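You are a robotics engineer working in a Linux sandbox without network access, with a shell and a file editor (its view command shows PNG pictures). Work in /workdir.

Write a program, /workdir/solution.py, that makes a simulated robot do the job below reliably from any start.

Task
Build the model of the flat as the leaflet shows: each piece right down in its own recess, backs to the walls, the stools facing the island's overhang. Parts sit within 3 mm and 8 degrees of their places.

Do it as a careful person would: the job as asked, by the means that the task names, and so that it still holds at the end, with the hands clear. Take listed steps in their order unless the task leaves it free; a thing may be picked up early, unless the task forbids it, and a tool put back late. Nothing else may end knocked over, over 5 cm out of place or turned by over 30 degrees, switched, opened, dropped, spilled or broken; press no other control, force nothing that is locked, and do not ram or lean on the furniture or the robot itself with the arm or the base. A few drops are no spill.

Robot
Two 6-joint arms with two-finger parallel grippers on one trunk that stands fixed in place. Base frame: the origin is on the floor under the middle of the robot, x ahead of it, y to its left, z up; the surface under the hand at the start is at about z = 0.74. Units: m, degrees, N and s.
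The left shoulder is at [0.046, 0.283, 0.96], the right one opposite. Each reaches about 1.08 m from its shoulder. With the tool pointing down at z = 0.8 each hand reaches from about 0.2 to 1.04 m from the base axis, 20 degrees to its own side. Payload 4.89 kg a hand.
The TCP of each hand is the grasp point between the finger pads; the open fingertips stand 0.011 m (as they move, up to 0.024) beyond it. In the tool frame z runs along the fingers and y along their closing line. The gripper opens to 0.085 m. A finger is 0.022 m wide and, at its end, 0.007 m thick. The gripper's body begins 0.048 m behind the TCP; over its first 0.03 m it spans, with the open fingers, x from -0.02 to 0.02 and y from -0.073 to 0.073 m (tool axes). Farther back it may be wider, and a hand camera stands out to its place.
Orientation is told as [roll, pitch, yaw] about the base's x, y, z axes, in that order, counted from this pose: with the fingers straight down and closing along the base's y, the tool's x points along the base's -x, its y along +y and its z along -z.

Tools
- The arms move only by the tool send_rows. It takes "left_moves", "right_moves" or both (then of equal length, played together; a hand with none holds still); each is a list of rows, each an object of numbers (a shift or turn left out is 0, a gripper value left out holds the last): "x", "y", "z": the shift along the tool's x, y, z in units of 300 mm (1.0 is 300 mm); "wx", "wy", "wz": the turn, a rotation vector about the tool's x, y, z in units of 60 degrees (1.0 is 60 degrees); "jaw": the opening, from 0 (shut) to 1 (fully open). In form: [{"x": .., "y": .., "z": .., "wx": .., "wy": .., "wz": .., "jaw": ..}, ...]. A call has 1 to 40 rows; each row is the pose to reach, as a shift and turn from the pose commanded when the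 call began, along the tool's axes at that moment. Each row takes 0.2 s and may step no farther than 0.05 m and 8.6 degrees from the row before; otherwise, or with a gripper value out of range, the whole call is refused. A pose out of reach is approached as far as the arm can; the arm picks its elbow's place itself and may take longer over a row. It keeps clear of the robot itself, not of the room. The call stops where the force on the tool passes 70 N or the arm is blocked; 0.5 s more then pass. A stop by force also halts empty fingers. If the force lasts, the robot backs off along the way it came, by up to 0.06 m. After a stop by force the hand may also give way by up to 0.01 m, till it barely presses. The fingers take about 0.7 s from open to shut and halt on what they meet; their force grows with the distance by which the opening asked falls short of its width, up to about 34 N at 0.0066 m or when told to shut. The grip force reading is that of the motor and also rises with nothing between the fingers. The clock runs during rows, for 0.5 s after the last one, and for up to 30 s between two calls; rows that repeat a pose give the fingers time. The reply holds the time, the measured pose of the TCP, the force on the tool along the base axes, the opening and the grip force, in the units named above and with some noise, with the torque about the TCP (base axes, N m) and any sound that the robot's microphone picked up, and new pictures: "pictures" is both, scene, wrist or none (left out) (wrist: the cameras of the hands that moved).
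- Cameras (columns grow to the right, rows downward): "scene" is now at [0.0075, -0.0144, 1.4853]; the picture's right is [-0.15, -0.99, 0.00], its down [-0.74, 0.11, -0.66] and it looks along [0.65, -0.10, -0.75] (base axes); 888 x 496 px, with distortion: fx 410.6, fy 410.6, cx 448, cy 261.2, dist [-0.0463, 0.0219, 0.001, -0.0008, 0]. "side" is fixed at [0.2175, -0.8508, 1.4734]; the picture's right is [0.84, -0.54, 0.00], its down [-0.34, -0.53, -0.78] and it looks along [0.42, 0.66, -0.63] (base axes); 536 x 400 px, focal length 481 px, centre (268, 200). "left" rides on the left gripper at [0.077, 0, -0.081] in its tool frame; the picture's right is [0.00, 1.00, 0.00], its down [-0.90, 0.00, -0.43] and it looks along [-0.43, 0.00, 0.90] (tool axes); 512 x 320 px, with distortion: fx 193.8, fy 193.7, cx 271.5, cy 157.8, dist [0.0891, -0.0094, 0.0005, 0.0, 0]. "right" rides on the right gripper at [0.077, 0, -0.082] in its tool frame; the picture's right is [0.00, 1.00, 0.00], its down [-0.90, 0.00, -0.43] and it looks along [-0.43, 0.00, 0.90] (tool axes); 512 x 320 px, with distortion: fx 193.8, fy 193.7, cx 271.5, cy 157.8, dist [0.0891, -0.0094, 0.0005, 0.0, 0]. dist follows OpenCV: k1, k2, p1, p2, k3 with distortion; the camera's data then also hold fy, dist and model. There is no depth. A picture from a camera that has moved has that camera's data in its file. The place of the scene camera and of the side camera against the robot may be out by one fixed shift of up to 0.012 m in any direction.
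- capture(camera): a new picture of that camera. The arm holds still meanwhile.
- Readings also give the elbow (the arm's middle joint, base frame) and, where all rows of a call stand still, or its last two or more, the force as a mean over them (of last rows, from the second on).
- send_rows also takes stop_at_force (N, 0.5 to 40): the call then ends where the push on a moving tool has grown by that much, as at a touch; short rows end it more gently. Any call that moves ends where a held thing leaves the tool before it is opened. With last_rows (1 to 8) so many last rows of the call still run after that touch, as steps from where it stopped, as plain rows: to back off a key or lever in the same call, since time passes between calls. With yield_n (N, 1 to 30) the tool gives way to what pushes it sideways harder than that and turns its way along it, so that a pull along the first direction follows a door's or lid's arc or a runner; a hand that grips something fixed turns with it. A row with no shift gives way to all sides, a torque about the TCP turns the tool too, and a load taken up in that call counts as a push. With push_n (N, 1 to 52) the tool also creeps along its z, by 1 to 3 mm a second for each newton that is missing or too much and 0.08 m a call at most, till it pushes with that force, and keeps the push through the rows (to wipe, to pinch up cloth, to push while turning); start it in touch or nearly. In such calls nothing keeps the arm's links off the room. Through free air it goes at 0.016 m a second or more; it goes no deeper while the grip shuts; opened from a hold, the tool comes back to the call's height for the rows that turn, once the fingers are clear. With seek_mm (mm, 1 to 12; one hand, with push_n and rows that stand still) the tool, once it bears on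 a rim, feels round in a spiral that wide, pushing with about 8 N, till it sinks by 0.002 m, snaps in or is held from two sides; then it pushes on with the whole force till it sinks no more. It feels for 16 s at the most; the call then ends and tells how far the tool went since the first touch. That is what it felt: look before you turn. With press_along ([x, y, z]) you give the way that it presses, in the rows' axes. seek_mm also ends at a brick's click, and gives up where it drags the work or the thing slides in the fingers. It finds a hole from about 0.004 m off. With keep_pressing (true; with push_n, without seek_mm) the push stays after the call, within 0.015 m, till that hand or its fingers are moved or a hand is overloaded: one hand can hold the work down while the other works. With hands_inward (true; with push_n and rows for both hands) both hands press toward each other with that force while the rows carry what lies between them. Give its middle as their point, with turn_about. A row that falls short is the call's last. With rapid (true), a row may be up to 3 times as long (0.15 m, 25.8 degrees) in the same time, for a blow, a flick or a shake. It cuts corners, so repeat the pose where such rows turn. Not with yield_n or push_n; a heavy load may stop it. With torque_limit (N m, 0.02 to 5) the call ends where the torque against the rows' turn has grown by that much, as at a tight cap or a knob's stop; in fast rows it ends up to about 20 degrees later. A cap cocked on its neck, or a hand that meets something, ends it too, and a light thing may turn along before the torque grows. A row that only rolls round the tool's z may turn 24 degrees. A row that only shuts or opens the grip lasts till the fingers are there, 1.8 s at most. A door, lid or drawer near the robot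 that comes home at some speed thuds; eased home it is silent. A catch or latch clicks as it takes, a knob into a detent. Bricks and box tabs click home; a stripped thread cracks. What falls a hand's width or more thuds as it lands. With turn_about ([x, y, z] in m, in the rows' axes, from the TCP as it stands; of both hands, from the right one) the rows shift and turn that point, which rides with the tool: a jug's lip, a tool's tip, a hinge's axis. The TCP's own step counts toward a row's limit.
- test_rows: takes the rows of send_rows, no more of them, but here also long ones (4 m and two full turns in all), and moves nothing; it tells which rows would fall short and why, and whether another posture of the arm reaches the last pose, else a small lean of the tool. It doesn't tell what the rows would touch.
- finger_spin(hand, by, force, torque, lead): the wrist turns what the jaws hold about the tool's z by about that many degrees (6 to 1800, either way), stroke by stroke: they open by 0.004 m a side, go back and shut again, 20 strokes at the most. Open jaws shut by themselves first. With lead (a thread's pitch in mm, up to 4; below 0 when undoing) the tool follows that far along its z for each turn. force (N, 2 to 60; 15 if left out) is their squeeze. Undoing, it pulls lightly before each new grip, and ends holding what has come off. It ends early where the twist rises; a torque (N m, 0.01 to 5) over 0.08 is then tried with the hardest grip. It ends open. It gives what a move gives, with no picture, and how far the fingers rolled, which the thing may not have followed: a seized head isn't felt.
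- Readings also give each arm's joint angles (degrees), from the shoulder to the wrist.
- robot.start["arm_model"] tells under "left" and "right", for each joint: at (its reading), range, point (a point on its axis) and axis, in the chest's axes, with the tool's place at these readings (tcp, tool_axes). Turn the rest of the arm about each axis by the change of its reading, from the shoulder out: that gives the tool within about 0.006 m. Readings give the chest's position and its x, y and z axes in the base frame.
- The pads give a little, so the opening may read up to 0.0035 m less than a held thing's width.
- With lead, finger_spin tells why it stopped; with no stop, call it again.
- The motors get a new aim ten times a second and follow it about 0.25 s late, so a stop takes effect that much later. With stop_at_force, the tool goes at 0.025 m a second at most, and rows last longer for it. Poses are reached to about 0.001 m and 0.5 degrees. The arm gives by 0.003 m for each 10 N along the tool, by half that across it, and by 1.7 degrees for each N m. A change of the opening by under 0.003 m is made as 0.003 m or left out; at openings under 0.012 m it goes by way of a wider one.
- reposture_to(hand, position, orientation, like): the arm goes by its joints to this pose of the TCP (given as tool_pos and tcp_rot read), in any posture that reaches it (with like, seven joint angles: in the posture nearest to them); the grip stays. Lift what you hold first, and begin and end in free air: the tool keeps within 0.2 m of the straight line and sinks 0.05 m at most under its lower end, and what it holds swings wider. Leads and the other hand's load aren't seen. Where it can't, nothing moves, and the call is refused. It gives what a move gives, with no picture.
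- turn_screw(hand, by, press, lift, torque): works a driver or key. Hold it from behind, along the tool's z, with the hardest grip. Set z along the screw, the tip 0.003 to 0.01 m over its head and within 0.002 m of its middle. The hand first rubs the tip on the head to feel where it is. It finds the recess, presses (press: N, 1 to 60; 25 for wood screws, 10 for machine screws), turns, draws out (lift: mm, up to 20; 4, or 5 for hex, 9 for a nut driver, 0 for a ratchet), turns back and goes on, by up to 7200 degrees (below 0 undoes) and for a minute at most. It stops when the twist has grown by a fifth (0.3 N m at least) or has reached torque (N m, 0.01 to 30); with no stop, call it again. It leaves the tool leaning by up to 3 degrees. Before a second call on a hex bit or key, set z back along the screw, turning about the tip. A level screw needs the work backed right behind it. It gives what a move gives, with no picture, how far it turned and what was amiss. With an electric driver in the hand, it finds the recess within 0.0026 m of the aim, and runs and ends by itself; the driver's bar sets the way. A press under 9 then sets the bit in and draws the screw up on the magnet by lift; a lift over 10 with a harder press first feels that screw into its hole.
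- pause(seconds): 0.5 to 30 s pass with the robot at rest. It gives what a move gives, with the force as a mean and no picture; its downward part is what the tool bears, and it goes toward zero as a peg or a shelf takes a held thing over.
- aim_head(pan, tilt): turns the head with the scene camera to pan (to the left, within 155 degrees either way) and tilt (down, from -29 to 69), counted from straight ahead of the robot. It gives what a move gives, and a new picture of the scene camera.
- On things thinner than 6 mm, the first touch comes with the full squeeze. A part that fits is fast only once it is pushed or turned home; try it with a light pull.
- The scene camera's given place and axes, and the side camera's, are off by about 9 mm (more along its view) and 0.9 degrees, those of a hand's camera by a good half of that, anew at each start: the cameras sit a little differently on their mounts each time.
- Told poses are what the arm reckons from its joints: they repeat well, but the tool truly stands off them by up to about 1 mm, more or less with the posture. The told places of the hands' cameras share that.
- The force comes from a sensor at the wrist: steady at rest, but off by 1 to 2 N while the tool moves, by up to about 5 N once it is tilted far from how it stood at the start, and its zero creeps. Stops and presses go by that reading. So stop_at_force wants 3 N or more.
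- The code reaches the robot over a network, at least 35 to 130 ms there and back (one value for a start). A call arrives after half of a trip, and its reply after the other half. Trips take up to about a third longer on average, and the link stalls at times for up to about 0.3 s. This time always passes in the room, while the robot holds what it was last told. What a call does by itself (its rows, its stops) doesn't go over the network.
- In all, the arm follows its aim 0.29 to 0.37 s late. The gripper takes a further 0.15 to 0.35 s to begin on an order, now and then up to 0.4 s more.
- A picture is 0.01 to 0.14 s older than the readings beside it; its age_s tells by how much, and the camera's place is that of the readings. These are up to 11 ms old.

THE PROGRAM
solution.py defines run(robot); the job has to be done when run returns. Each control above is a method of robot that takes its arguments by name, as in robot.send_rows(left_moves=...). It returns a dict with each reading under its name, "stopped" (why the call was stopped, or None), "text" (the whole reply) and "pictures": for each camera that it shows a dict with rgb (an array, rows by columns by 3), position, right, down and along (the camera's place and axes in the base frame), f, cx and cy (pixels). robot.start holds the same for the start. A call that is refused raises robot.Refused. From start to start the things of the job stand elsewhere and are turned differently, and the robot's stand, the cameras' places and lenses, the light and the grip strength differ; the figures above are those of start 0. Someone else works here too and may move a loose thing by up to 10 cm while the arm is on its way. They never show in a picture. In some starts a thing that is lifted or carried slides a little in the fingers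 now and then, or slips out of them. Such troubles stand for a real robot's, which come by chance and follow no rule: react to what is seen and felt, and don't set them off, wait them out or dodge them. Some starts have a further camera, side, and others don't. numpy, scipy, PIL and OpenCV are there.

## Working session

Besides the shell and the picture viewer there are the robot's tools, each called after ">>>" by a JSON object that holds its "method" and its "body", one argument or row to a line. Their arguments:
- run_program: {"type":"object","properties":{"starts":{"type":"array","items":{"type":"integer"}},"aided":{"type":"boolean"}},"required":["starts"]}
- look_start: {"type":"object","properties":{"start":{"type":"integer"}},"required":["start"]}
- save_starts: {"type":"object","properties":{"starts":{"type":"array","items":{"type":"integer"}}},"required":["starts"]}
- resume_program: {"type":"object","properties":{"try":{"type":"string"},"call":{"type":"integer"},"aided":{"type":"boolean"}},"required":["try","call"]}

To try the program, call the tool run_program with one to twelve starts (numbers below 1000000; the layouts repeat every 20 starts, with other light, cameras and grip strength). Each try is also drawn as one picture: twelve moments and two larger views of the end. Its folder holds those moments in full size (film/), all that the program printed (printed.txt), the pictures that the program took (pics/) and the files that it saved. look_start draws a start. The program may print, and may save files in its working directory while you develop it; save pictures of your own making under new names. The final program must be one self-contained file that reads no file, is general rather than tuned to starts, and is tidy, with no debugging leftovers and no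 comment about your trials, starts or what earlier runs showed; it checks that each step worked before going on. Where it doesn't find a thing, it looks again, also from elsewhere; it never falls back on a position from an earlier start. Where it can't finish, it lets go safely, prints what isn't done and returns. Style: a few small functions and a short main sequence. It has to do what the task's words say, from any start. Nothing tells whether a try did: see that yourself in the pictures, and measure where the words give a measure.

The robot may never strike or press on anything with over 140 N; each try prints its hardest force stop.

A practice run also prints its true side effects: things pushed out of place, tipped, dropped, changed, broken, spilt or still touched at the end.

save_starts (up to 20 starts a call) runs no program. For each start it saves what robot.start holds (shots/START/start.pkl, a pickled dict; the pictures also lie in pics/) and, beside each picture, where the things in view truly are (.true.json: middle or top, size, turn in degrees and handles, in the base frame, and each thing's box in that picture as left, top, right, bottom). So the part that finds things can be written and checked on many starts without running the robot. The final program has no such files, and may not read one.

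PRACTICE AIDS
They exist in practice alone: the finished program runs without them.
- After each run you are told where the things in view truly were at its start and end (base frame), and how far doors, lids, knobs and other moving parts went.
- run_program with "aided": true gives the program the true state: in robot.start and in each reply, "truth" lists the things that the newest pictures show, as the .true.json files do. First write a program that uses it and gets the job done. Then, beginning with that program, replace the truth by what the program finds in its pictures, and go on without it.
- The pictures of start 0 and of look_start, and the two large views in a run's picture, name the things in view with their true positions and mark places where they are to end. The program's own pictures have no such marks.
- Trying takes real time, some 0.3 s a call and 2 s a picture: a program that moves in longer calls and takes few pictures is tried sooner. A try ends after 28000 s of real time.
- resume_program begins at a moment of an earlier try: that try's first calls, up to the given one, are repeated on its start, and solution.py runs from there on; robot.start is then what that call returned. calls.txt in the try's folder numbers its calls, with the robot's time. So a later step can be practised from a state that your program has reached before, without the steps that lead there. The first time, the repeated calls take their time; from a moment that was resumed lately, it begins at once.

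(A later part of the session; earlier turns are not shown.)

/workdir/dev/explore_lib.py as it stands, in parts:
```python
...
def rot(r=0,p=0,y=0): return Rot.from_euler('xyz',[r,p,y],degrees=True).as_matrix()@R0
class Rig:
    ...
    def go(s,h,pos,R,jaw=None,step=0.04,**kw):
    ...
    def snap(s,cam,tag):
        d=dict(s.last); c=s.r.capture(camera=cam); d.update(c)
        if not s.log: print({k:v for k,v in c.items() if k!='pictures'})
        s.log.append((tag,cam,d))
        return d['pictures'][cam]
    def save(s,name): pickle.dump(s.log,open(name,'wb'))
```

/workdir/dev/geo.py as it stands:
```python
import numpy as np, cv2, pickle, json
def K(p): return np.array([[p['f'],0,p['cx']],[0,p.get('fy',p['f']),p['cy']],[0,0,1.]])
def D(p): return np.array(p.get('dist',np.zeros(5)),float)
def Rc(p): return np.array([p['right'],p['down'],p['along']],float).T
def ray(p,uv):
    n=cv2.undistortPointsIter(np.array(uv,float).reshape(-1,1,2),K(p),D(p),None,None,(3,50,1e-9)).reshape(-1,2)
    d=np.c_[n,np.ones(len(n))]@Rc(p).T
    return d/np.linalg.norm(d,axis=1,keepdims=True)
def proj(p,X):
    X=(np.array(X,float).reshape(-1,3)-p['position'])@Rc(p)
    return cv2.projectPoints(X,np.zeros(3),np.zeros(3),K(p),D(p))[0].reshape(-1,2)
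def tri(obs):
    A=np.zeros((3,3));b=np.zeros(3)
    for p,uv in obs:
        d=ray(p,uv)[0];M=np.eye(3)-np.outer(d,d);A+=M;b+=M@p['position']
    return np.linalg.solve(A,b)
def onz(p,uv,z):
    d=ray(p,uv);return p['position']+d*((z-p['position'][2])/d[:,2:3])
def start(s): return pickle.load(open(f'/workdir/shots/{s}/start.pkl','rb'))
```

View /workdir/view/leaf1.png

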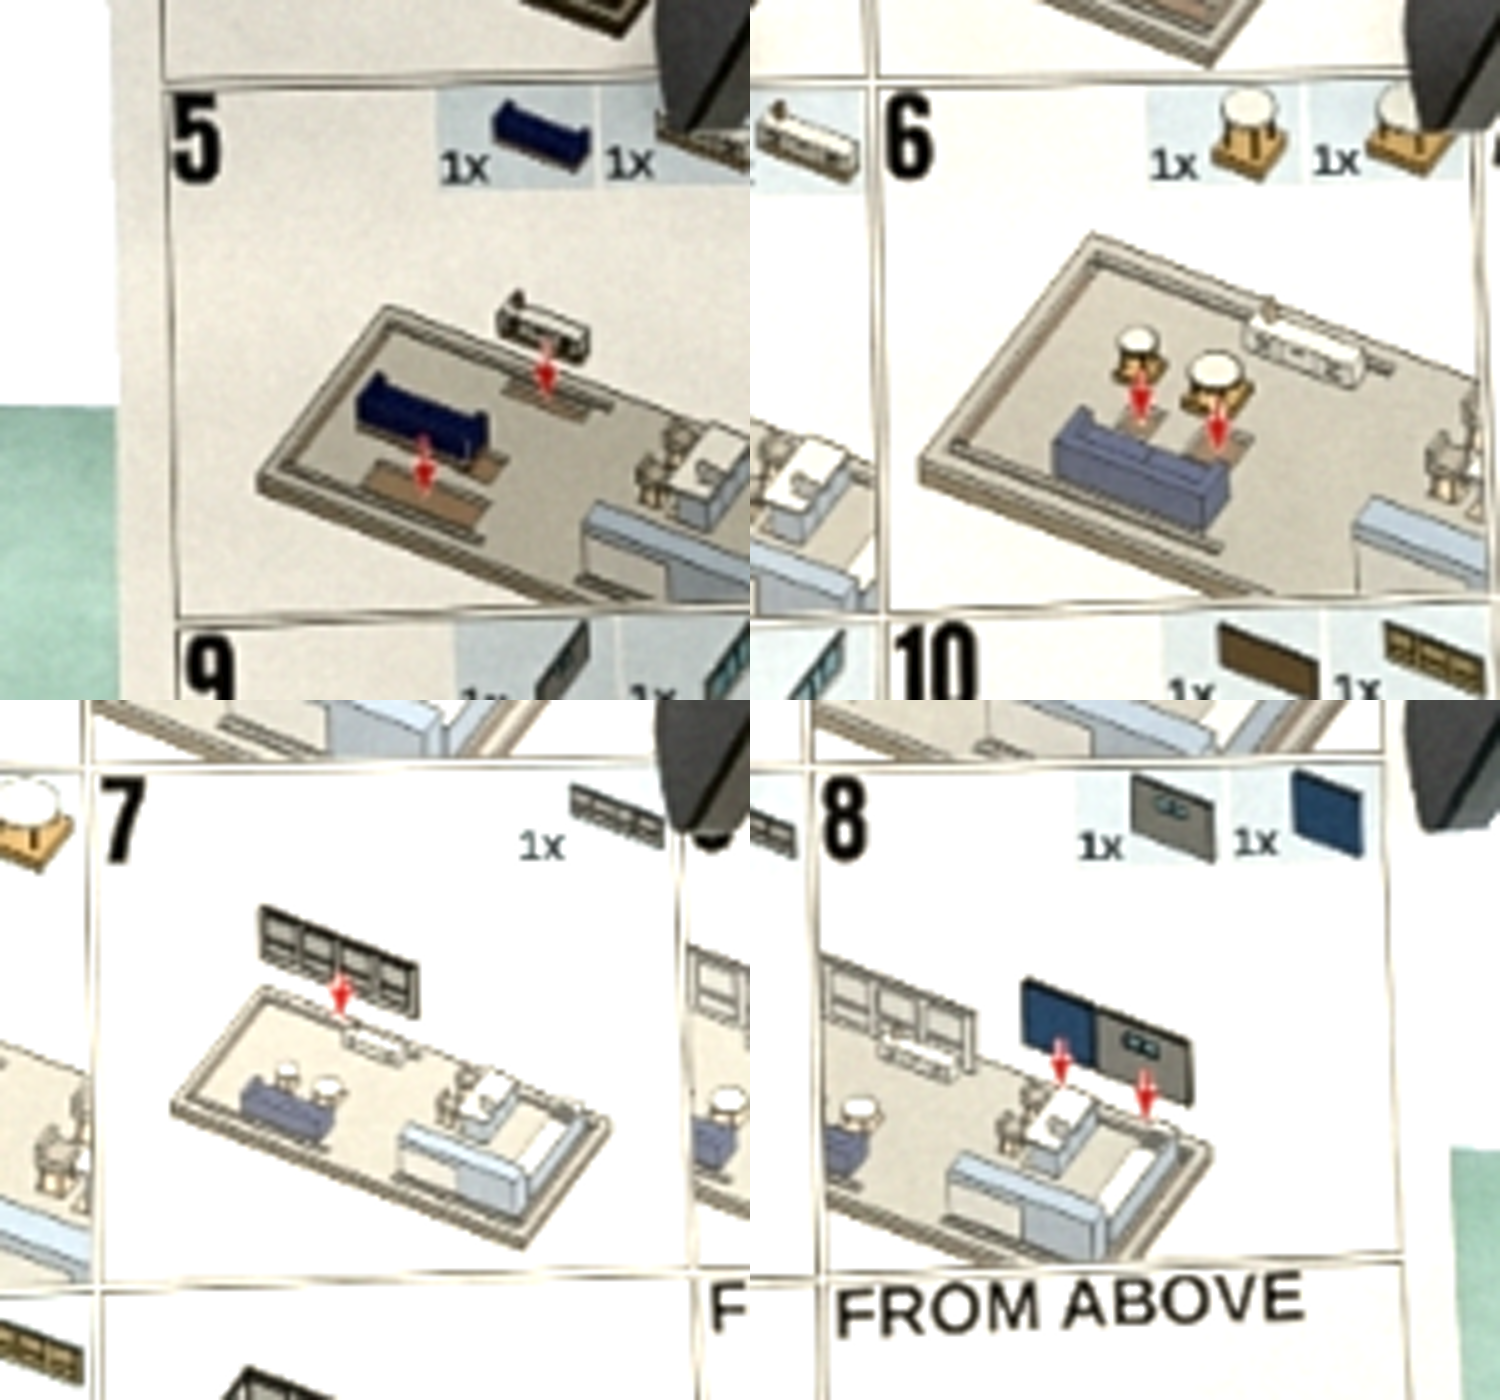

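View /workdir/view/leaf2.png

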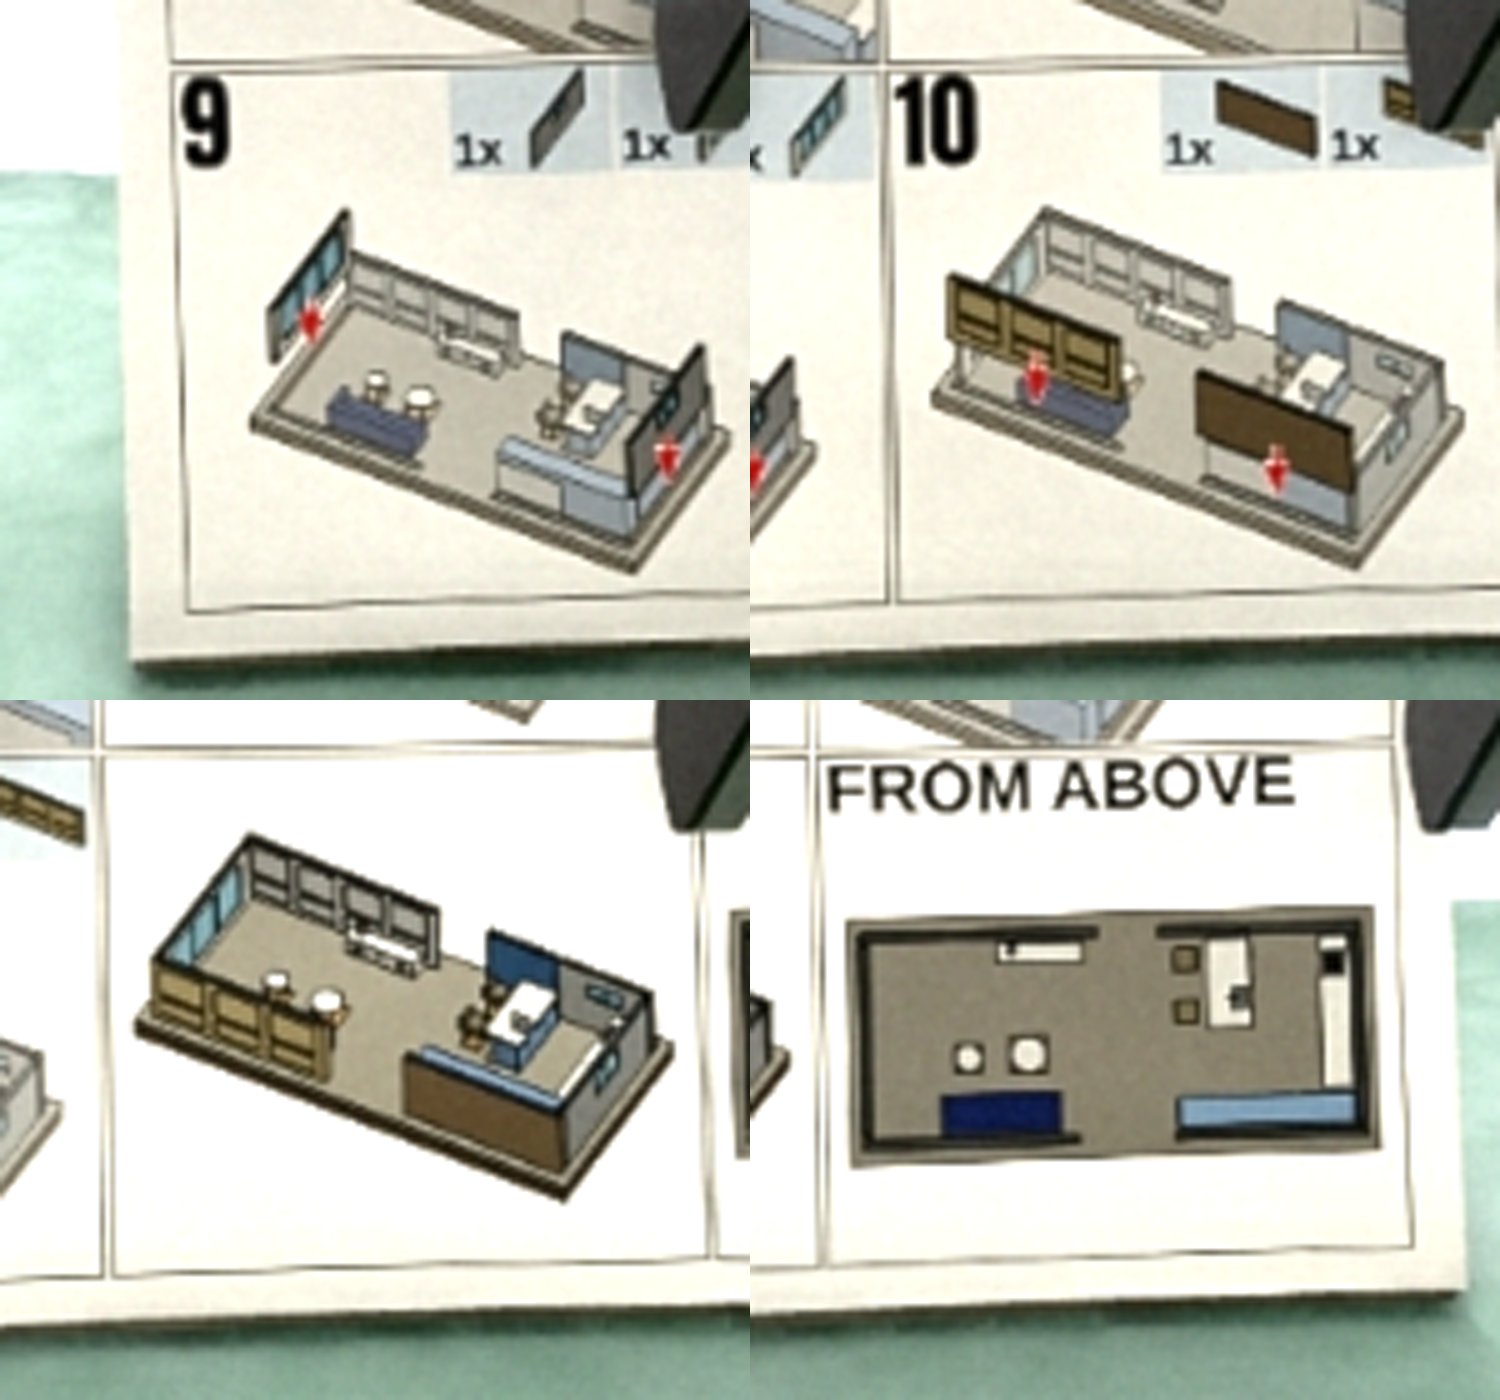

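```bash
cd /workdir; cat dev/explore_lib.py > solution.py; cat >> solution.py <<'EOF'
CAM=np.array([0.077,0,-0.081]);ALONG=np.array([-0.43,0,0.903])
def view(g,h,target,yaw,pitch,dist,tag):
    R=rot(0,pitch,yaw)
    p=np.array(target)-R@ALONG*dist-R@CAM
    g.go(h,p,R); g.r.pause(seconds=0.5); g.last=g.r.pause(seconds=0.5); g.snap(h,tag)
def run(robot):
    g=Rig(robot)
    T={}
    for t in robot.start['truth']['things'] if isinstance(robot.start['truth'],dict) else robot.start['truth']:
        T.setdefault(t['name'],t)
    print(T.keys())
    g.go('left',[0.45,0.55,1.1],rot())
    b=np.array(T['model base']['centre']);b[2]=0.762
    for yaw in [0,60,120,160,90,-60,-120,-160,-90]:
        view(g,'right',b,yaw,10,0.28,'base')
    for dy in [-0.15,-0.05,0.05,0.15]:
        for dx in [-0.045,0.045]:
            view(g,'right',b+[dx,dy,0],0,20,0.15,'basenear')
    for dy in [0.15,0.05,-0.05,-0.15]:
        view(g,'right',b+[0,dy,0],0,-15,0.17,'basenear')
    for dy in [-0.15,-0.05,0.05,0.15]:
        view(g,'right',b+[0,dy,0],-90,0,0.17,'basenear')
    for dy in [0.15,0.05,-0.05,-0.15]:
        view(g,'right',b+[0,dy,0],90,0,0.17,'basenear')
    g.go('right',[0.55,-0.3,0.95],rot())
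    for j in [1,0.8,0.6,0.4,0.2,0.1,0.0]:
        g.go('right',[0.6,-0.2,0.85],rot(),jaw=j);g.last=robot.pause(seconds=1.5);g.snap('right',f'jaw{j}');print(j,g.last['right_gripper_width'],g.last['right_grip_force'])
    g.save('base.pkl')
EOF
```

```text
(no output)
```

>>> {"method": "run_program", "body": {
  "starts": [0],
  "aided": true
}}

```text
start 0: the program ran to its end; ended at 155 s after 139 calls; force stops 0; side effects: none; picture: runs/005_start0/film.png
truly, at the start (base frame, m): model base middle [0.665, -0.151, 0.751], turned -87.0 degrees; model hob unit middle [0.433, -0.194, 0.761], turned -102.0 degrees; model fridge unit middle [0.503, -0.416, 0.772], turned 103.0 degrees; model island middle [0.502, -0.19, 0.768], turned -89.0 degrees; model stool middle [0.494, -0.108, 0.762], turned 66.0 degrees; model stool middle [0.435, 0.032, 0.762], turned 142.0 degrees; model tv unit middle [0.467, 0.14, 0.761], turned -79.0 degrees; model sofa middle [0.533, 0.196, 0.758], turned 79.0 degrees; large model table middle [0.437, -0.053, 0.752], turned 134.0 degrees; small model table middle [0.518, -0.034, 0.754], turned -132.0 degrees; model balcony wall middle [0.749, 0.221, 0.792], turned -108.0 degrees; model window wall middle [0.752, -0.534, 0.792], turned -67.0 degrees; panelled model wall middle [0.797, 0.205, 0.792], turned -108.0 degrees; blue model wall middle [0.654, 0.252, 0.792], turned -108.0 degrees; marble model wall middle [0.706, -0.553, 0.792], turned -67.0 degrees; cream model wall middle [0.702, 0.236, 0.792], turned -108.0 degrees
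truly, at the end (base frame, m): model base middle [0.665, -0.151, 0.751], turned -87.0 degrees; model hob unit middle [0.433, -0.194, 0.761], turned -102.0 degrees; model fridge unit middle [0.503, -0.416, 0.772], turned 103.0 degrees; model island middle [0.502, -0.19, 0.768], turned -89.0 degrees; model stool middle [0.494, -0.108, 0.762], turned 66.0 degrees; model stool middle [0.435, 0.032, 0.762], turned 142.0 degrees; model tv unit middle [0.467, 0.14, 0.761], turned -79.0 degrees; model sofa middle [0.533, 0.196, 0.758], turned 79.0 degrees; large model table middle [0.437, -0.053, 0.752], turned 134.0 degrees; small model table middle [0.518, -0.034, 0.754], turned -132.0 degrees; model balcony wall middle [0.749, 0.221, 0.792], turned -108.0 degrees; model window wall middle [0.752, -0.534, 0.792], turned -67.0 degrees; panelled model wall middle [0.797, 0.205, 0.792], turned -108.0 degrees; blue model wall middle [0.654, 0.252, 0.792], turned -108.0 degrees; marble model wall middle [0.706, -0.553, 0.792], turned -67.0 degrees; cream model wall middle [0.702, 0.236, 0.792], turned -108.0 degrees
o [ 0.6504 -0.301   0.8089] err [-0.4 -0.2  0. ] [ 0.09  0.1  -0.03] None t 49.1
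right go [ 0.7404 -0.301   0.8089] err [ 0.1  0.4 -0.3] [ 0.   0.2 -0.1] None t 52.8
right go [ 0.6504 -0.201   0.8089] err [-0.4  0.  -0.2] [-0.09 -0.1  -0.07] None t 56.8
right go [ 0.7404 -0.201   0.8089] err [-0.4  0.6  0.3] [-0.19  0.   -0.03] None t 60.6
right go [ 0.6504 -0.101   0.8089] err [-0.6 -0.4  0.9] [ 0.28 -0.3   0.4 ] None t 64.4
right go [ 0.7404 -0.101   0.8089] err [ 0.1 -0.2 -0.5] [-0.09  0.3  -0.07] None t 68.0
right go [ 0.6504 -0.001   0.8089] err [-0.1  0.5 -0.6] [ 0.09 -0.4  -0.03] None t 71.9
right go [ 0.7404 -0.001   0.8089] err [-0.3  0.2 -0.7] [-0.19  0.2  -0.03] None t 75.5
right go [ 0.65  -0.001  0.833] err [1.  0.1 0.7] [ 0.19  0.1  -0.05] None t 79.6
right go [ 0.65  -0.101  0.833] err [-0.2 -0.4  0.1] [-0.19 -0.3   0.15] None t 83.2
right go [ 0.65  -0.201  0.833] err [-0.1 -0.4 -0.6] [0.39 0.1  0.1 ] None t 86.9
right go [ 0.65  -0.301  0.833] err [-0.  -0.1  0.2] [0.39 0.1  0.1 ] None t 90.5
right go [ 0.665  -0.3049  0.8345] err [-0.3  0.2 -0.5] [-0.3  0.1 -0.3] None t 96.3
right go [ 0.665  -0.2049  0.8345] err [0.5 0.3 0.3] [ 0.  -0.1  0.3] None t 99.9
right go [ 0.665  -0.1049  0.8345] err [-0.5  0.7 -0. ] [-0.3  0.1 -0.1] None t 103.6
right go [ 0.665  -0.0049  0.8345] err [ 0.1 -0.3 -0.1] [-0.3  0.1 -0.1] None t 107.2
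right go [0.665  0.0029 0.8345] err [ 1.4 -6.9  0.2] [ 4.000e-02 -1.600e-01  1.185e+02] None t 112.1
right go [ 0.665  -0.0971  0.8345] err [ 1.  92.   0.3] [ 4.000e-02 -1.600e-01  1.186e+02] None t 115.3
right go [ 0.665  -0.1971  0.8345] err [  1.8 189.8   0.4] [  0.27  -0.72 118.1 ] None t 118.6
right go [ 0.665  -0.2971  0.8345] err [ 2.10e+00  2.86e+02 -1.00e-01] [  0.82  -0.49 118.  ] None t 121.8
right go [ 0.55 -0.3   0.95] err [-1.7  0.2 -0.8] [ 0.3 -0.2 -0.3] None t 128.7
right go [ 0.6  -0.2   0.85] err [-0.4  0.1 -0.6] [-0.2  0.3  0.1] None t 130.2
1 0.0853 0.0
right go [ 0.6  -0.2   0.85] err [-0.3 -0.2  0.3] [-0.   0.1  0.1] None t 134.0
0.8 0.0683 0.0
right go [ 0.6  -0.2   0.85] err [0.6 0.  0.3] [-0.1 -0.1 -0.3] None t 137.9
0.6 0.0513 0.0
right go [ 0.6  -0.2   0.85] err [0.  0.3 0.2] [-0.1 -0.1  0.2] None t 141.7
0.4 0.0343 0.1
right go [ 0.6  -0.2   0.85] err [0.  0.3 0.2] [-0.1 -0.1  0.2] None t 145.6
0.2 0.0173 0.1
right go [ 0.6  -0.2   0.85] err [-0.3 -0.9 -0.9] [-0.1 -0.1 -0.3] None t 149.4
0.1 0.0085 0.1
right go [ 0.6  -0.2   0.85] err [0.5 0.3 0.2] [ 0.   0.4 -0.3] None t 153.2
0.0 0.0 27.3
```

```bash
cd /workdir/dev; cat >> geo.py <<'EOF'
def sheet(ims,cols,name,scale=1):
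    ims=[cv2.resize(np.ascontiguousarray(i),None,fx=scale,fy=scale,interpolation=cv2.INTER_CUBIC if scale>1 else cv2.INTER_AREA) if scale!=1 else i for i in ims]
    while len(ims)%cols: ims.append(np.zeros_like(ims[0]))
    cv2.imwrite(f'/workdir/view/{name}.png',np.vstack([np.hstack(ims[i:i+cols]) for i in range(0,len(ims),cols)])[...,::-1])
EOF
python3 -c "
from geo import *
L=pickle.load(open('../runs/005_start0/base.pkl','rb'))
ims=[d['pictures'][c]['rgb'] for t,c,d in L]
print(len(ims))
sheet([ims[i] for i in [0,4,10,11,30,35]],2,'a',1.8)
"
```

```text
36
```

View /workdir/view/a.png

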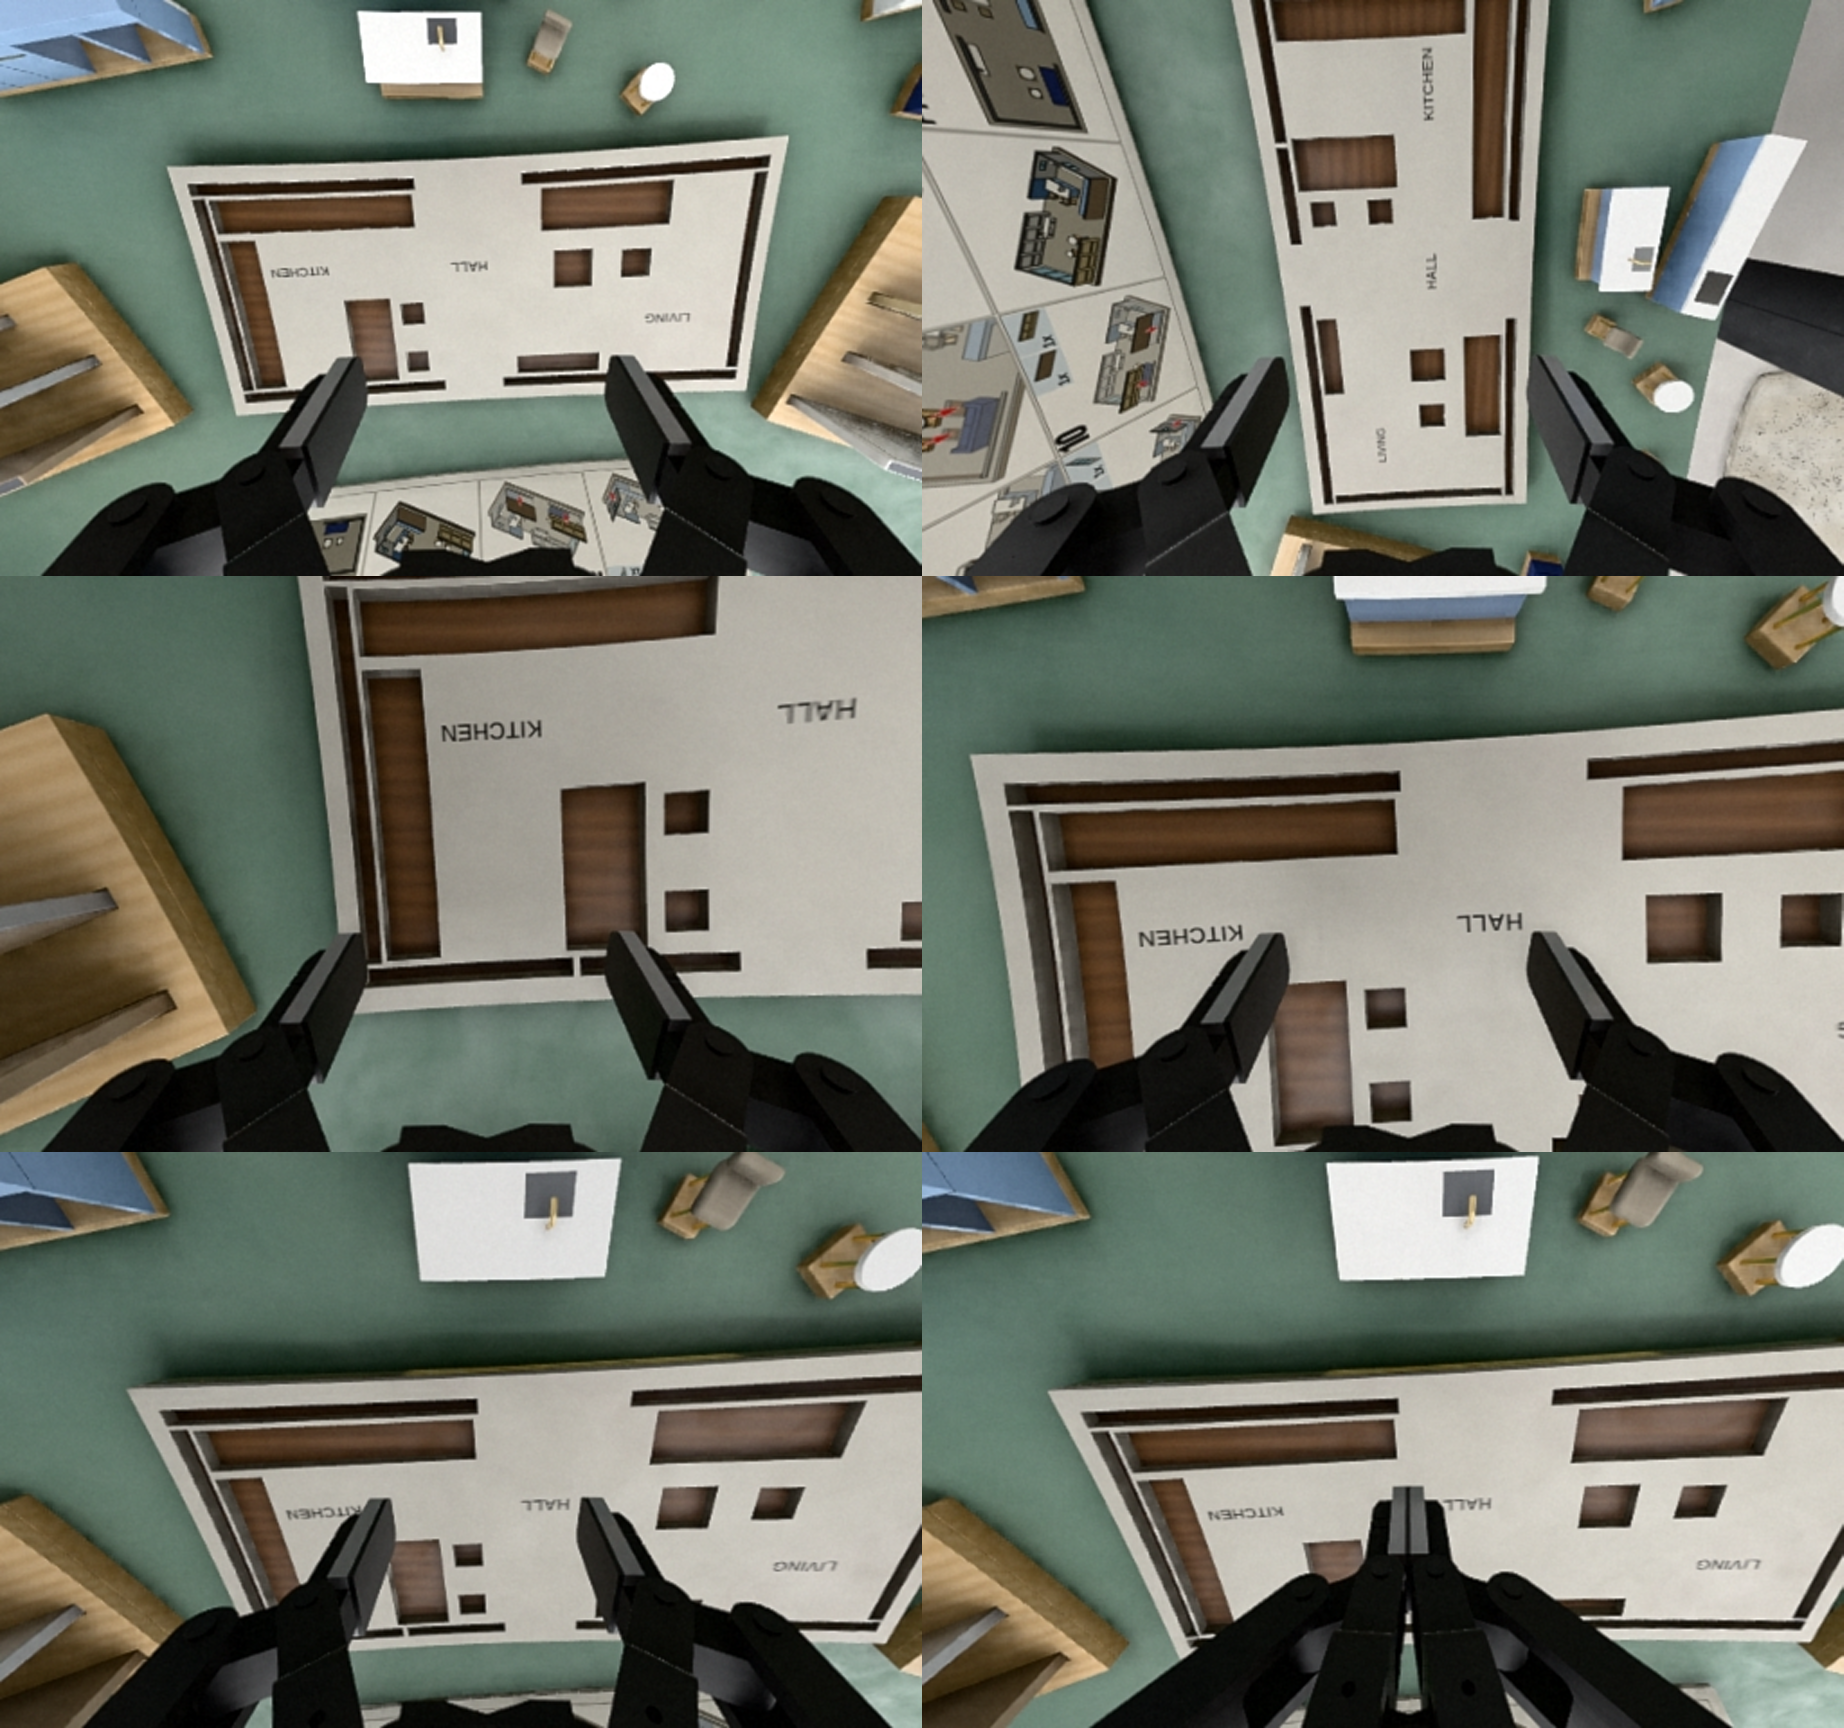

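```bash
cd /workdir/dev; cat >> geo.py <<'EOF'
def Rz(d):
    a=np.radians(d);return np.array([[np.cos(a),-np.sin(a),0],[np.sin(a),np.cos(a),0],[0,0,1]])
def ortho(p,O,U,V,ur,vr,res):
    u,v=np.meshgrid(np.arange(ur[0],ur[1],res),np.arange(vr[1],vr[0],-res))
    X=np.array(O)+u[...,None]*np.array(U)+v[...,None]*np.array(V)
    uv=proj(p,X).reshape(*u.shape,2).astype('float32')
    return cv2.remap(p['rgb'],uv[...,0],uv[...,1],cv2.INTER_CUBIC)
EOF
python3 -c "
from geo import *
L=pickle.load(open('../runs/005_start0/base.pkl','rb'))
p=L[0][2]['pictures']['right']
R=Rz(-87)
o=ortho(p,[0.665,-0.151,0.762],R[:,0],R[:,1],(-0.24,0.24),(-0.12,0.12),0.00025)
for x in range(-240,240,20):
    cv2.line(o,((x+240)*4,0),((x+240)*4,20),(255,0,0),1);cv2.putText(o,str(x),((x+240)*4,30),0,0.45,(255,0,0))
for y in range(-120,120,20):
    cv2.line(o,(0,(120-y)*4),(20,(120-y)*4),(255,0,0),1);cv2.putText(o,str(y),(22,(120-y)*4),0,0.45,(255,0,0))
sheet([o],1,'a')
"
```

```text
(no output)
```

View /workdir/view/a.png

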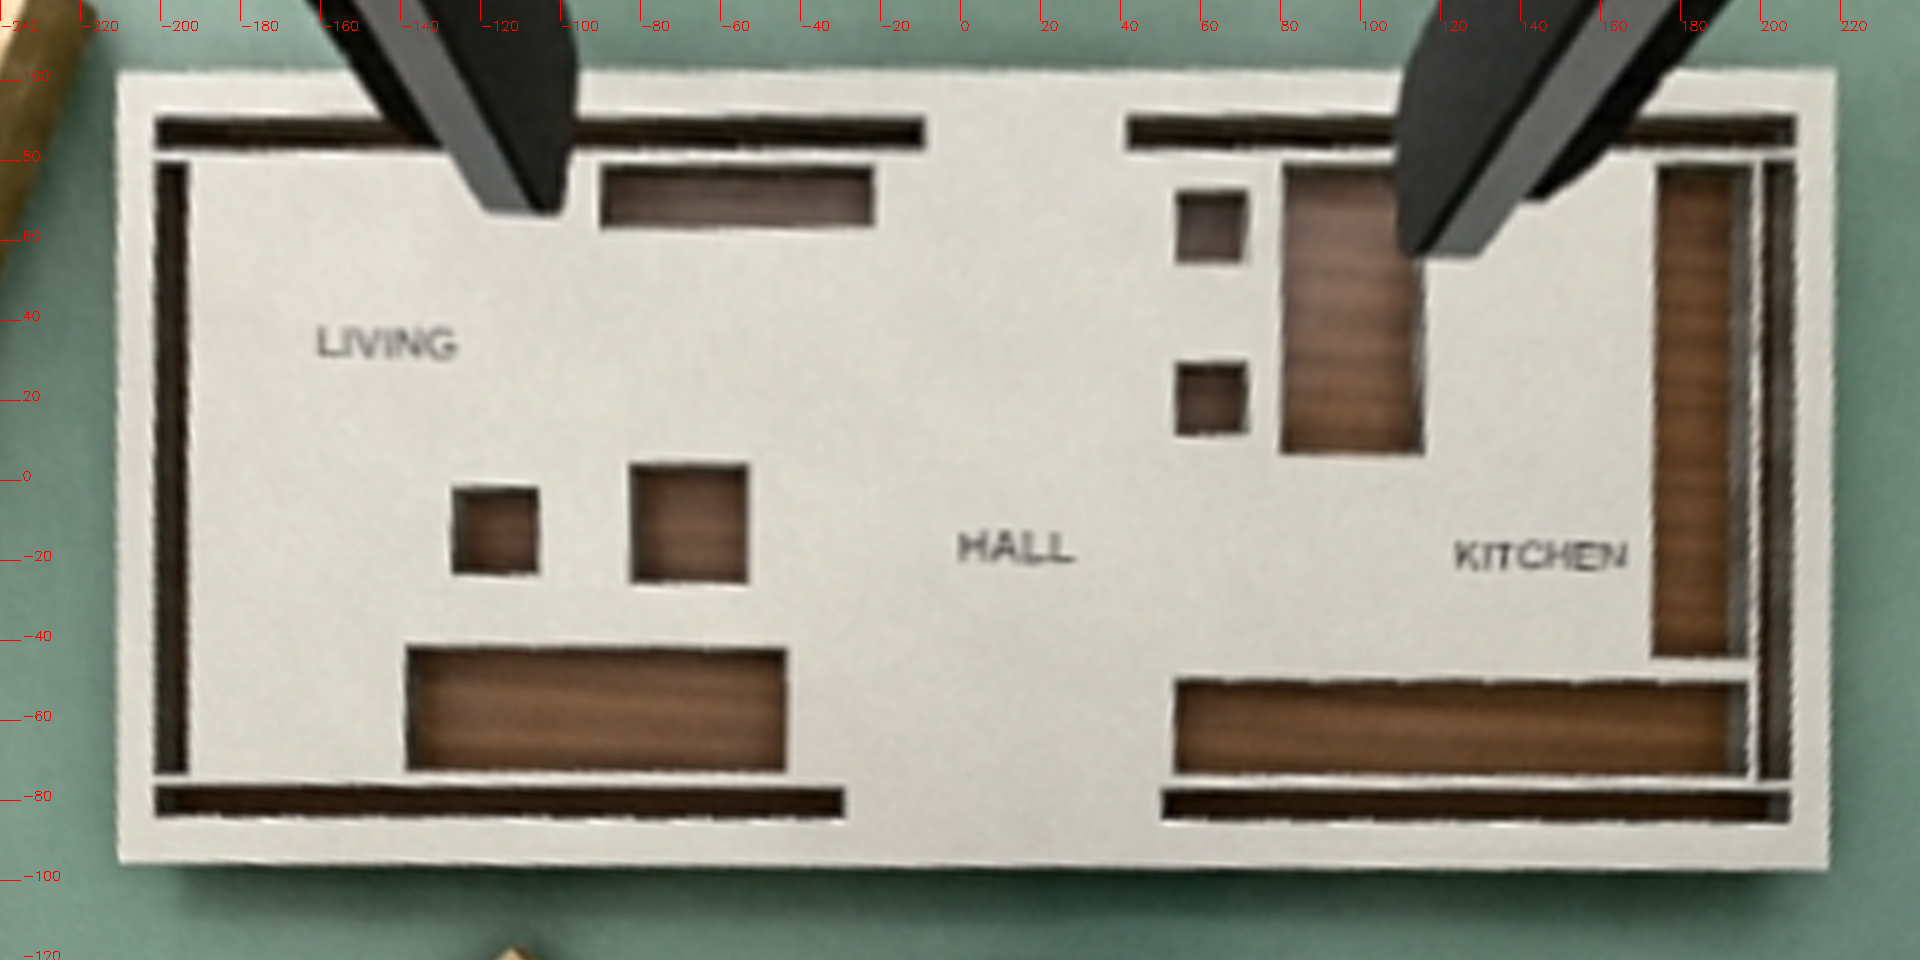

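```bash
cd /workdir/dev; cat > ba.py <<'EOF'
from geo import *
from scipy.spatial.transform import Rotation as Rot
from scipy.optimize import least_squares
from scipy.ndimage import map_coordinates
import sys
def corr(p,c):
    q=dict(p);R=Rc(p);u,_,vt=np.linalg.svd(R);R=u@vt
    q['position']=p['position']+R@c[:3];R=R@Rot.from_rotvec(c[3:6]).as_matrix()
    q['right'],q['down'],q['along']=R.T
    return q
def fproj(p,X):
    X=(X-p['position'])@Rc(p);x=X[:,0]/X[:,2];y=X[:,1]/X[:,2];k1,k2,p1,p2,k3=D(p);r=x*x+y*y
    g=1+r*(k1+r*(k2+r*k3))
    return np.c_[p['cx']+p['f']*(x*g+2*p1*x*y+p2*(r+2*x*x)),p['cy']+p.get('fy',p['f'])*(y*g+p1*(r+2*y*y)+2*p2*x*y)]
rects=dict(outer=(0,0,440,204),panelled=(-111,86,198,8),blue=(74,86,70,8),marble=(161,86,96,8),balcony=(-206,0,8,158),window=(206,0,8,158),cream=(-121,-86,178,8),brown=(129,-86,162,8),tv=(-61,70,70,16),sofa=(-97,-62,98,32),small=(-123,-16,22,22),large=(-73,-14,30,30),stool1=(60.5,62,18,18),stool2=(60.5,18,18,18),island=(97,41,36,74),hob=(186,15,24,126),fridge=(125,-66,146,24))
names=list(rects);RR=np.array([rects[n] for n in names],float)/1000
idx=[];S=[];N=[]
for i,(cx,cy,w,h) in enumerate(RR):
    for ax in (0,1):
        for sg in (-1,1):
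            Ln=(h,w)[ax]
            for t in np.linspace(-.5+0.002/Ln,.5-0.002/Ln,max(3,int(Ln/0.004))):
                s=[0,0];s[ax]=sg*.5;s[1-ax]=t;n=[0,0,0];n[ax]=sg*(1 if i else -1)
                idx.append(i);S.append(s);N.append(n)
idx=np.array(idx);S=np.array(S);N=np.array(N,float)
def pts(RR,b):
    P=np.c_[RR[idx,:2]+S*RR[idx,2:],np.zeros(len(S))]
    return P@Rz(b[2]).T+[b[0],b[1],b[3]],N@Rz(b[2]).T
def measure(p,P,Nw,rng,mask):
    uv=fproj(p,P);T=np.cross(Nw,[0,0,1]);t=fproj(p,P+T*1e-4)-uv;t/=np.linalg.norm(t,axis=1,keepdims=True)
    n=np.c_[-t[:,1],t[:,0]];n*=np.sign(((fproj(p,P+Nw*1e-4)-uv)*n).sum(1))[:,None]
    Xc=(P-p['position'])@Rc(p)
    ok=(uv[:,0]>6)&(uv[:,0]<505)&(uv[:,1]>6)&(uv[:,1]<313)&(Xc[:,2]>0.02)&(np.hypot(Xc[:,0],Xc[:,1])<1.6*Xc[:,2])
    ok[ok]&=~mask[uv[ok,1].astype(int),uv[ok,0].astype(int)]
    s=np.arange(-rng-1,rng+1.01,0.25)
    g=p['gray']
    prof=0
    for a in (-1,0,1):
        q=uv[:,None]+s[None,:,None]*n[:,None]+a*t[:,None]
        prof=prof+map_coordinates(g,[np.clip(q[...,1],0,319),np.clip(q[...,0],0,511)],order=3,prefilter=False)/3
    d=prof[:,4:]-prof[:,:-4];sd=s[2:-2]
    k=np.argmax(d[:,1:-1],1)+1;r=np.arange(len(k));a,b,c=d[r,k-1],d[r,k],d[r,k+1]
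    ok&=(b>15)&(b>=a)&(b>=c)
    off=sd[k]+0.25*0.5*(a-c)/np.minimum(a-2*b+c,-1e-6)
    return ok,uv+off[:,None]*n,n
if __name__=='__main__':
    L=pickle.load(open('../runs/005_start0/base.pkl','rb'))
    P=[d['pictures'][c] for t,c,d in L[:25]]
    for p in P: p['gray']=p['rgb'].astype(float).mean(2)
    mask=cv2.dilate((np.max([p['gray'] for p in P],0)<130).astype('uint8'),np.ones((9,9)))>0
    def unpack(x,free):
        R2=RR.copy()
        if free: R2[1:]=x[10:10+64].reshape(-1,4); R2[0,2:]=x[74:76]
        return x[:6],x[6:10],R2
    x=np.r_[np.zeros(6),0.665,-0.151,-87,0.762]
    for it,rng in enumerate([7,6,4,3,2,1.5,1.5,1.5]):
        free=it>=4
        if it==4: x=np.r_[x,RR[1:].ravel(),RR[0,2:]]
        c,b,R2=unpack(x,free);W,Nw=pts(R2,b)
        M=[measure(corr(p,c),W,Nw,rng,mask) for p in P]
        if it<2:
            big=np.isin(idx,[0,9,10,11,14])
            M=[(ok&big,a,n) for ok,a,n in M]
        def res(x):
            c,b,R2=unpack(x,free);W,_=pts(R2,b)
            return np.concatenate([((fproj(corr(p,c),W[ok])-uv[ok])*n[ok]).sum(1) for p,(ok,uv,n) in zip(P,M)])
        r=least_squares(res,x,loss='soft_l1',f_scale=0.3,x_scale='jac',max_nfev=15);x=r.x
        print(it,len(r.fun),np.median(abs(r.fun)).round(3),(x[:3]*1000).round(2),np.degrees(x[3:6]).round(3),x[6:10].round(4))
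    c,b,R2=unpack(x,True)
    for n,r in zip(names,R2): print(n,(r*1000).round(2))
    W,Nw=pts(R2,b)
    for p,(ok,uv,n) in zip(P,M):
        f=lambda e:((fproj(corr(corr(p,c),e),W[ok])-uv[ok])*n[ok]).sum(1)
        r=least_squares(f,np.zeros(6),loss='soft_l1',f_scale=0.3,x_scale='jac')
        print(ok.sum(),np.median(abs(f(np.zeros(6)))).round(3),np.median(abs(r.fun)).round(3),(Rc(p)@r.x[:3]*1000).round(2),np.degrees(Rc(p)@r.x[3:]).round(2))
    pickle.dump(x,open('ba0.pkl','wb'))
EOF
time python3 ba.py
```

```text
0 5708 0.18 [ 0.33 -1.85 -8.73] [0.269 0.458 0.24 ] [  0.6647  -0.1512 -87.3464   0.7622]
1 7333 0.209 [ 0.64 -1.82 -8.83] [0.283 0.404 0.233] [  0.6647  -0.151  -87.3391   0.7623]
2 18966 0.241 [ 0.64 -1.85 -8.74] [0.283 0.408 0.226] [  0.6647  -0.151  -87.3288   0.7622]
3 18964 0.24 [ 0.64 -1.86 -8.74] [0.283 0.407 0.227] [  0.6647  -0.151  -87.3288   0.7622]
4 18933 0.133 [ 0.59 -1.86 -8.9 ] [0.285 0.415 0.23 ] [  0.6647  -0.1505 -87.328    0.7622]
5 18944 0.134 [ 0.57 -1.86 -8.91] [0.284 0.416 0.23 ] [  0.6647  -0.1505 -87.3279   0.7622]
6 18944 0.134 [ 0.57 -1.86 -8.91] [0.284 0.416 0.23 ] [  0.6647  -0.1505 -87.3279   0.7622]
7 18944 0.134 [ 0.57 -1.86 -8.91] [0.284 0.416 0.23 ] [  0.6647  -0.1505 -87.3279   0.7622]
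outer [  0.     0.   440.16 204.12]
panelled [-111.02   86.02  198.69    8.63]
blue [75.03 86.04 70.66  8.65]
marble [162.08  86.01  96.66   8.61]
balcony [-2.0606e+02 -1.0000e-02  8.8000e+00  1.5850e+02]
window [ 2.0605e+02 -5.0000e-02  8.7100e+00  1.5843e+02]
cream [-121.03  -86.02  178.75    8.72]
brown [130.   -85.98 160.68   8.66]
tv [-60.    70.    70.78  16.66]
sofa [-96.01 -61.97  98.73  32.66]
small [-122.    -16.04   22.77   22.69]
large [-72.01 -14.03  30.82  30.7 ]
stool1 [62.06 62.   18.7  18.73]
stool2 [62.07 18.01 18.72 18.6 ]
island [98.05 41.01 36.78 74.63]
hob [186.97  14.96  24.72 126.68]
fridge [125.97 -65.97 146.68  24.68]
1144 0.125 0.089 [ 0.31  0.01 -0.14] [-0.01  0.03 -0.01]
1044 0.13 0.086 [ 0.34  0.14 -0.04] [-0.01  0.07 -0.01]
1019 0.083 0.068 [-0.39 -0.19  0.23] [ 0.03 -0.06  0.01]
1150 0.093 0.069 [ 0.23 -0.14  0.08] [ 0.03  0.06 -0.01]
1005 0.111 0.105 [-0.02 -0.03  0.15] [0.   0.02 0.02]
980 0.148 0.088 [0.43 0.15 0.24] [0.03 0.08 0.03]
1033 0.108 0.086 [-0.12 -0.15  0.29] [ 0.01 -0.01 -0.03]
1107 0.078 0.067 [ 0.26 -0.11  0.09] [ 0.01  0.04 -0.03]
1058 0.165 0.115 [0.31 0.12 0.12] [0.   0.03 0.01]
402 0.169 0.111 [0.21 0.2  0.03] [-0.01  0.04 -0.01]
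456 0.238 0.128 [ 0.09  0.05 -0.08] [ 0.04 -0.02 -0.01]
588 0.157 0.114 [ 0.11 -0.16  0.05] [ 0.02  0.08 -0.01]
605 0.237 0.113 [ 0.27 -0.14  0.22] [-0.    0.1  -0.03]
556 0.129 0.11 [ 0.24 -0.06 -0.06] [ 0.01  0.08 -0.02]
550 0.149 0.112 [ 0.29 -0.07 -0.04] [-0.02  0.09 -0.03]
398 0.121 0.099 [ 0.09  0.06 -0.18] [-0.02  0.02 -0.02]
369 0.118 0.103 [ 0.37  0.06 -0.08] [-0.04  0.12 -0.01]
666 0.16 0.1 [0.01 0.04 0.03] [ 0.03 -0.02  0.01]
834 0.17 0.119 [ 0.02 -0.24 -0.04] [0.02 0.02 0.01]
859 0.201 0.108 [ 0.34 -0.46 -0.06] [0.03 0.03 0.  ]
723 0.14 0.121 [-0.12 -0.23 -0.04] [0.02 0.01 0.02]
565 0.169 0.105 [ 0.29  0.2  -0.12] [-0.01  0.06  0.02]
628 0.161 0.104 [ 0.07  0.27 -0.01] [-0.01  0.06  0.03]
668 0.17 0.084 [ 0.13  0.05 -0.12] [0.01 0.   0.01]
537 0.186 0.086 [-0.08  0.13  0.2 ] [0.   0.04 0.  ]
real	0m10.759s
user	0m14.958s
sys	0m0.251s
```

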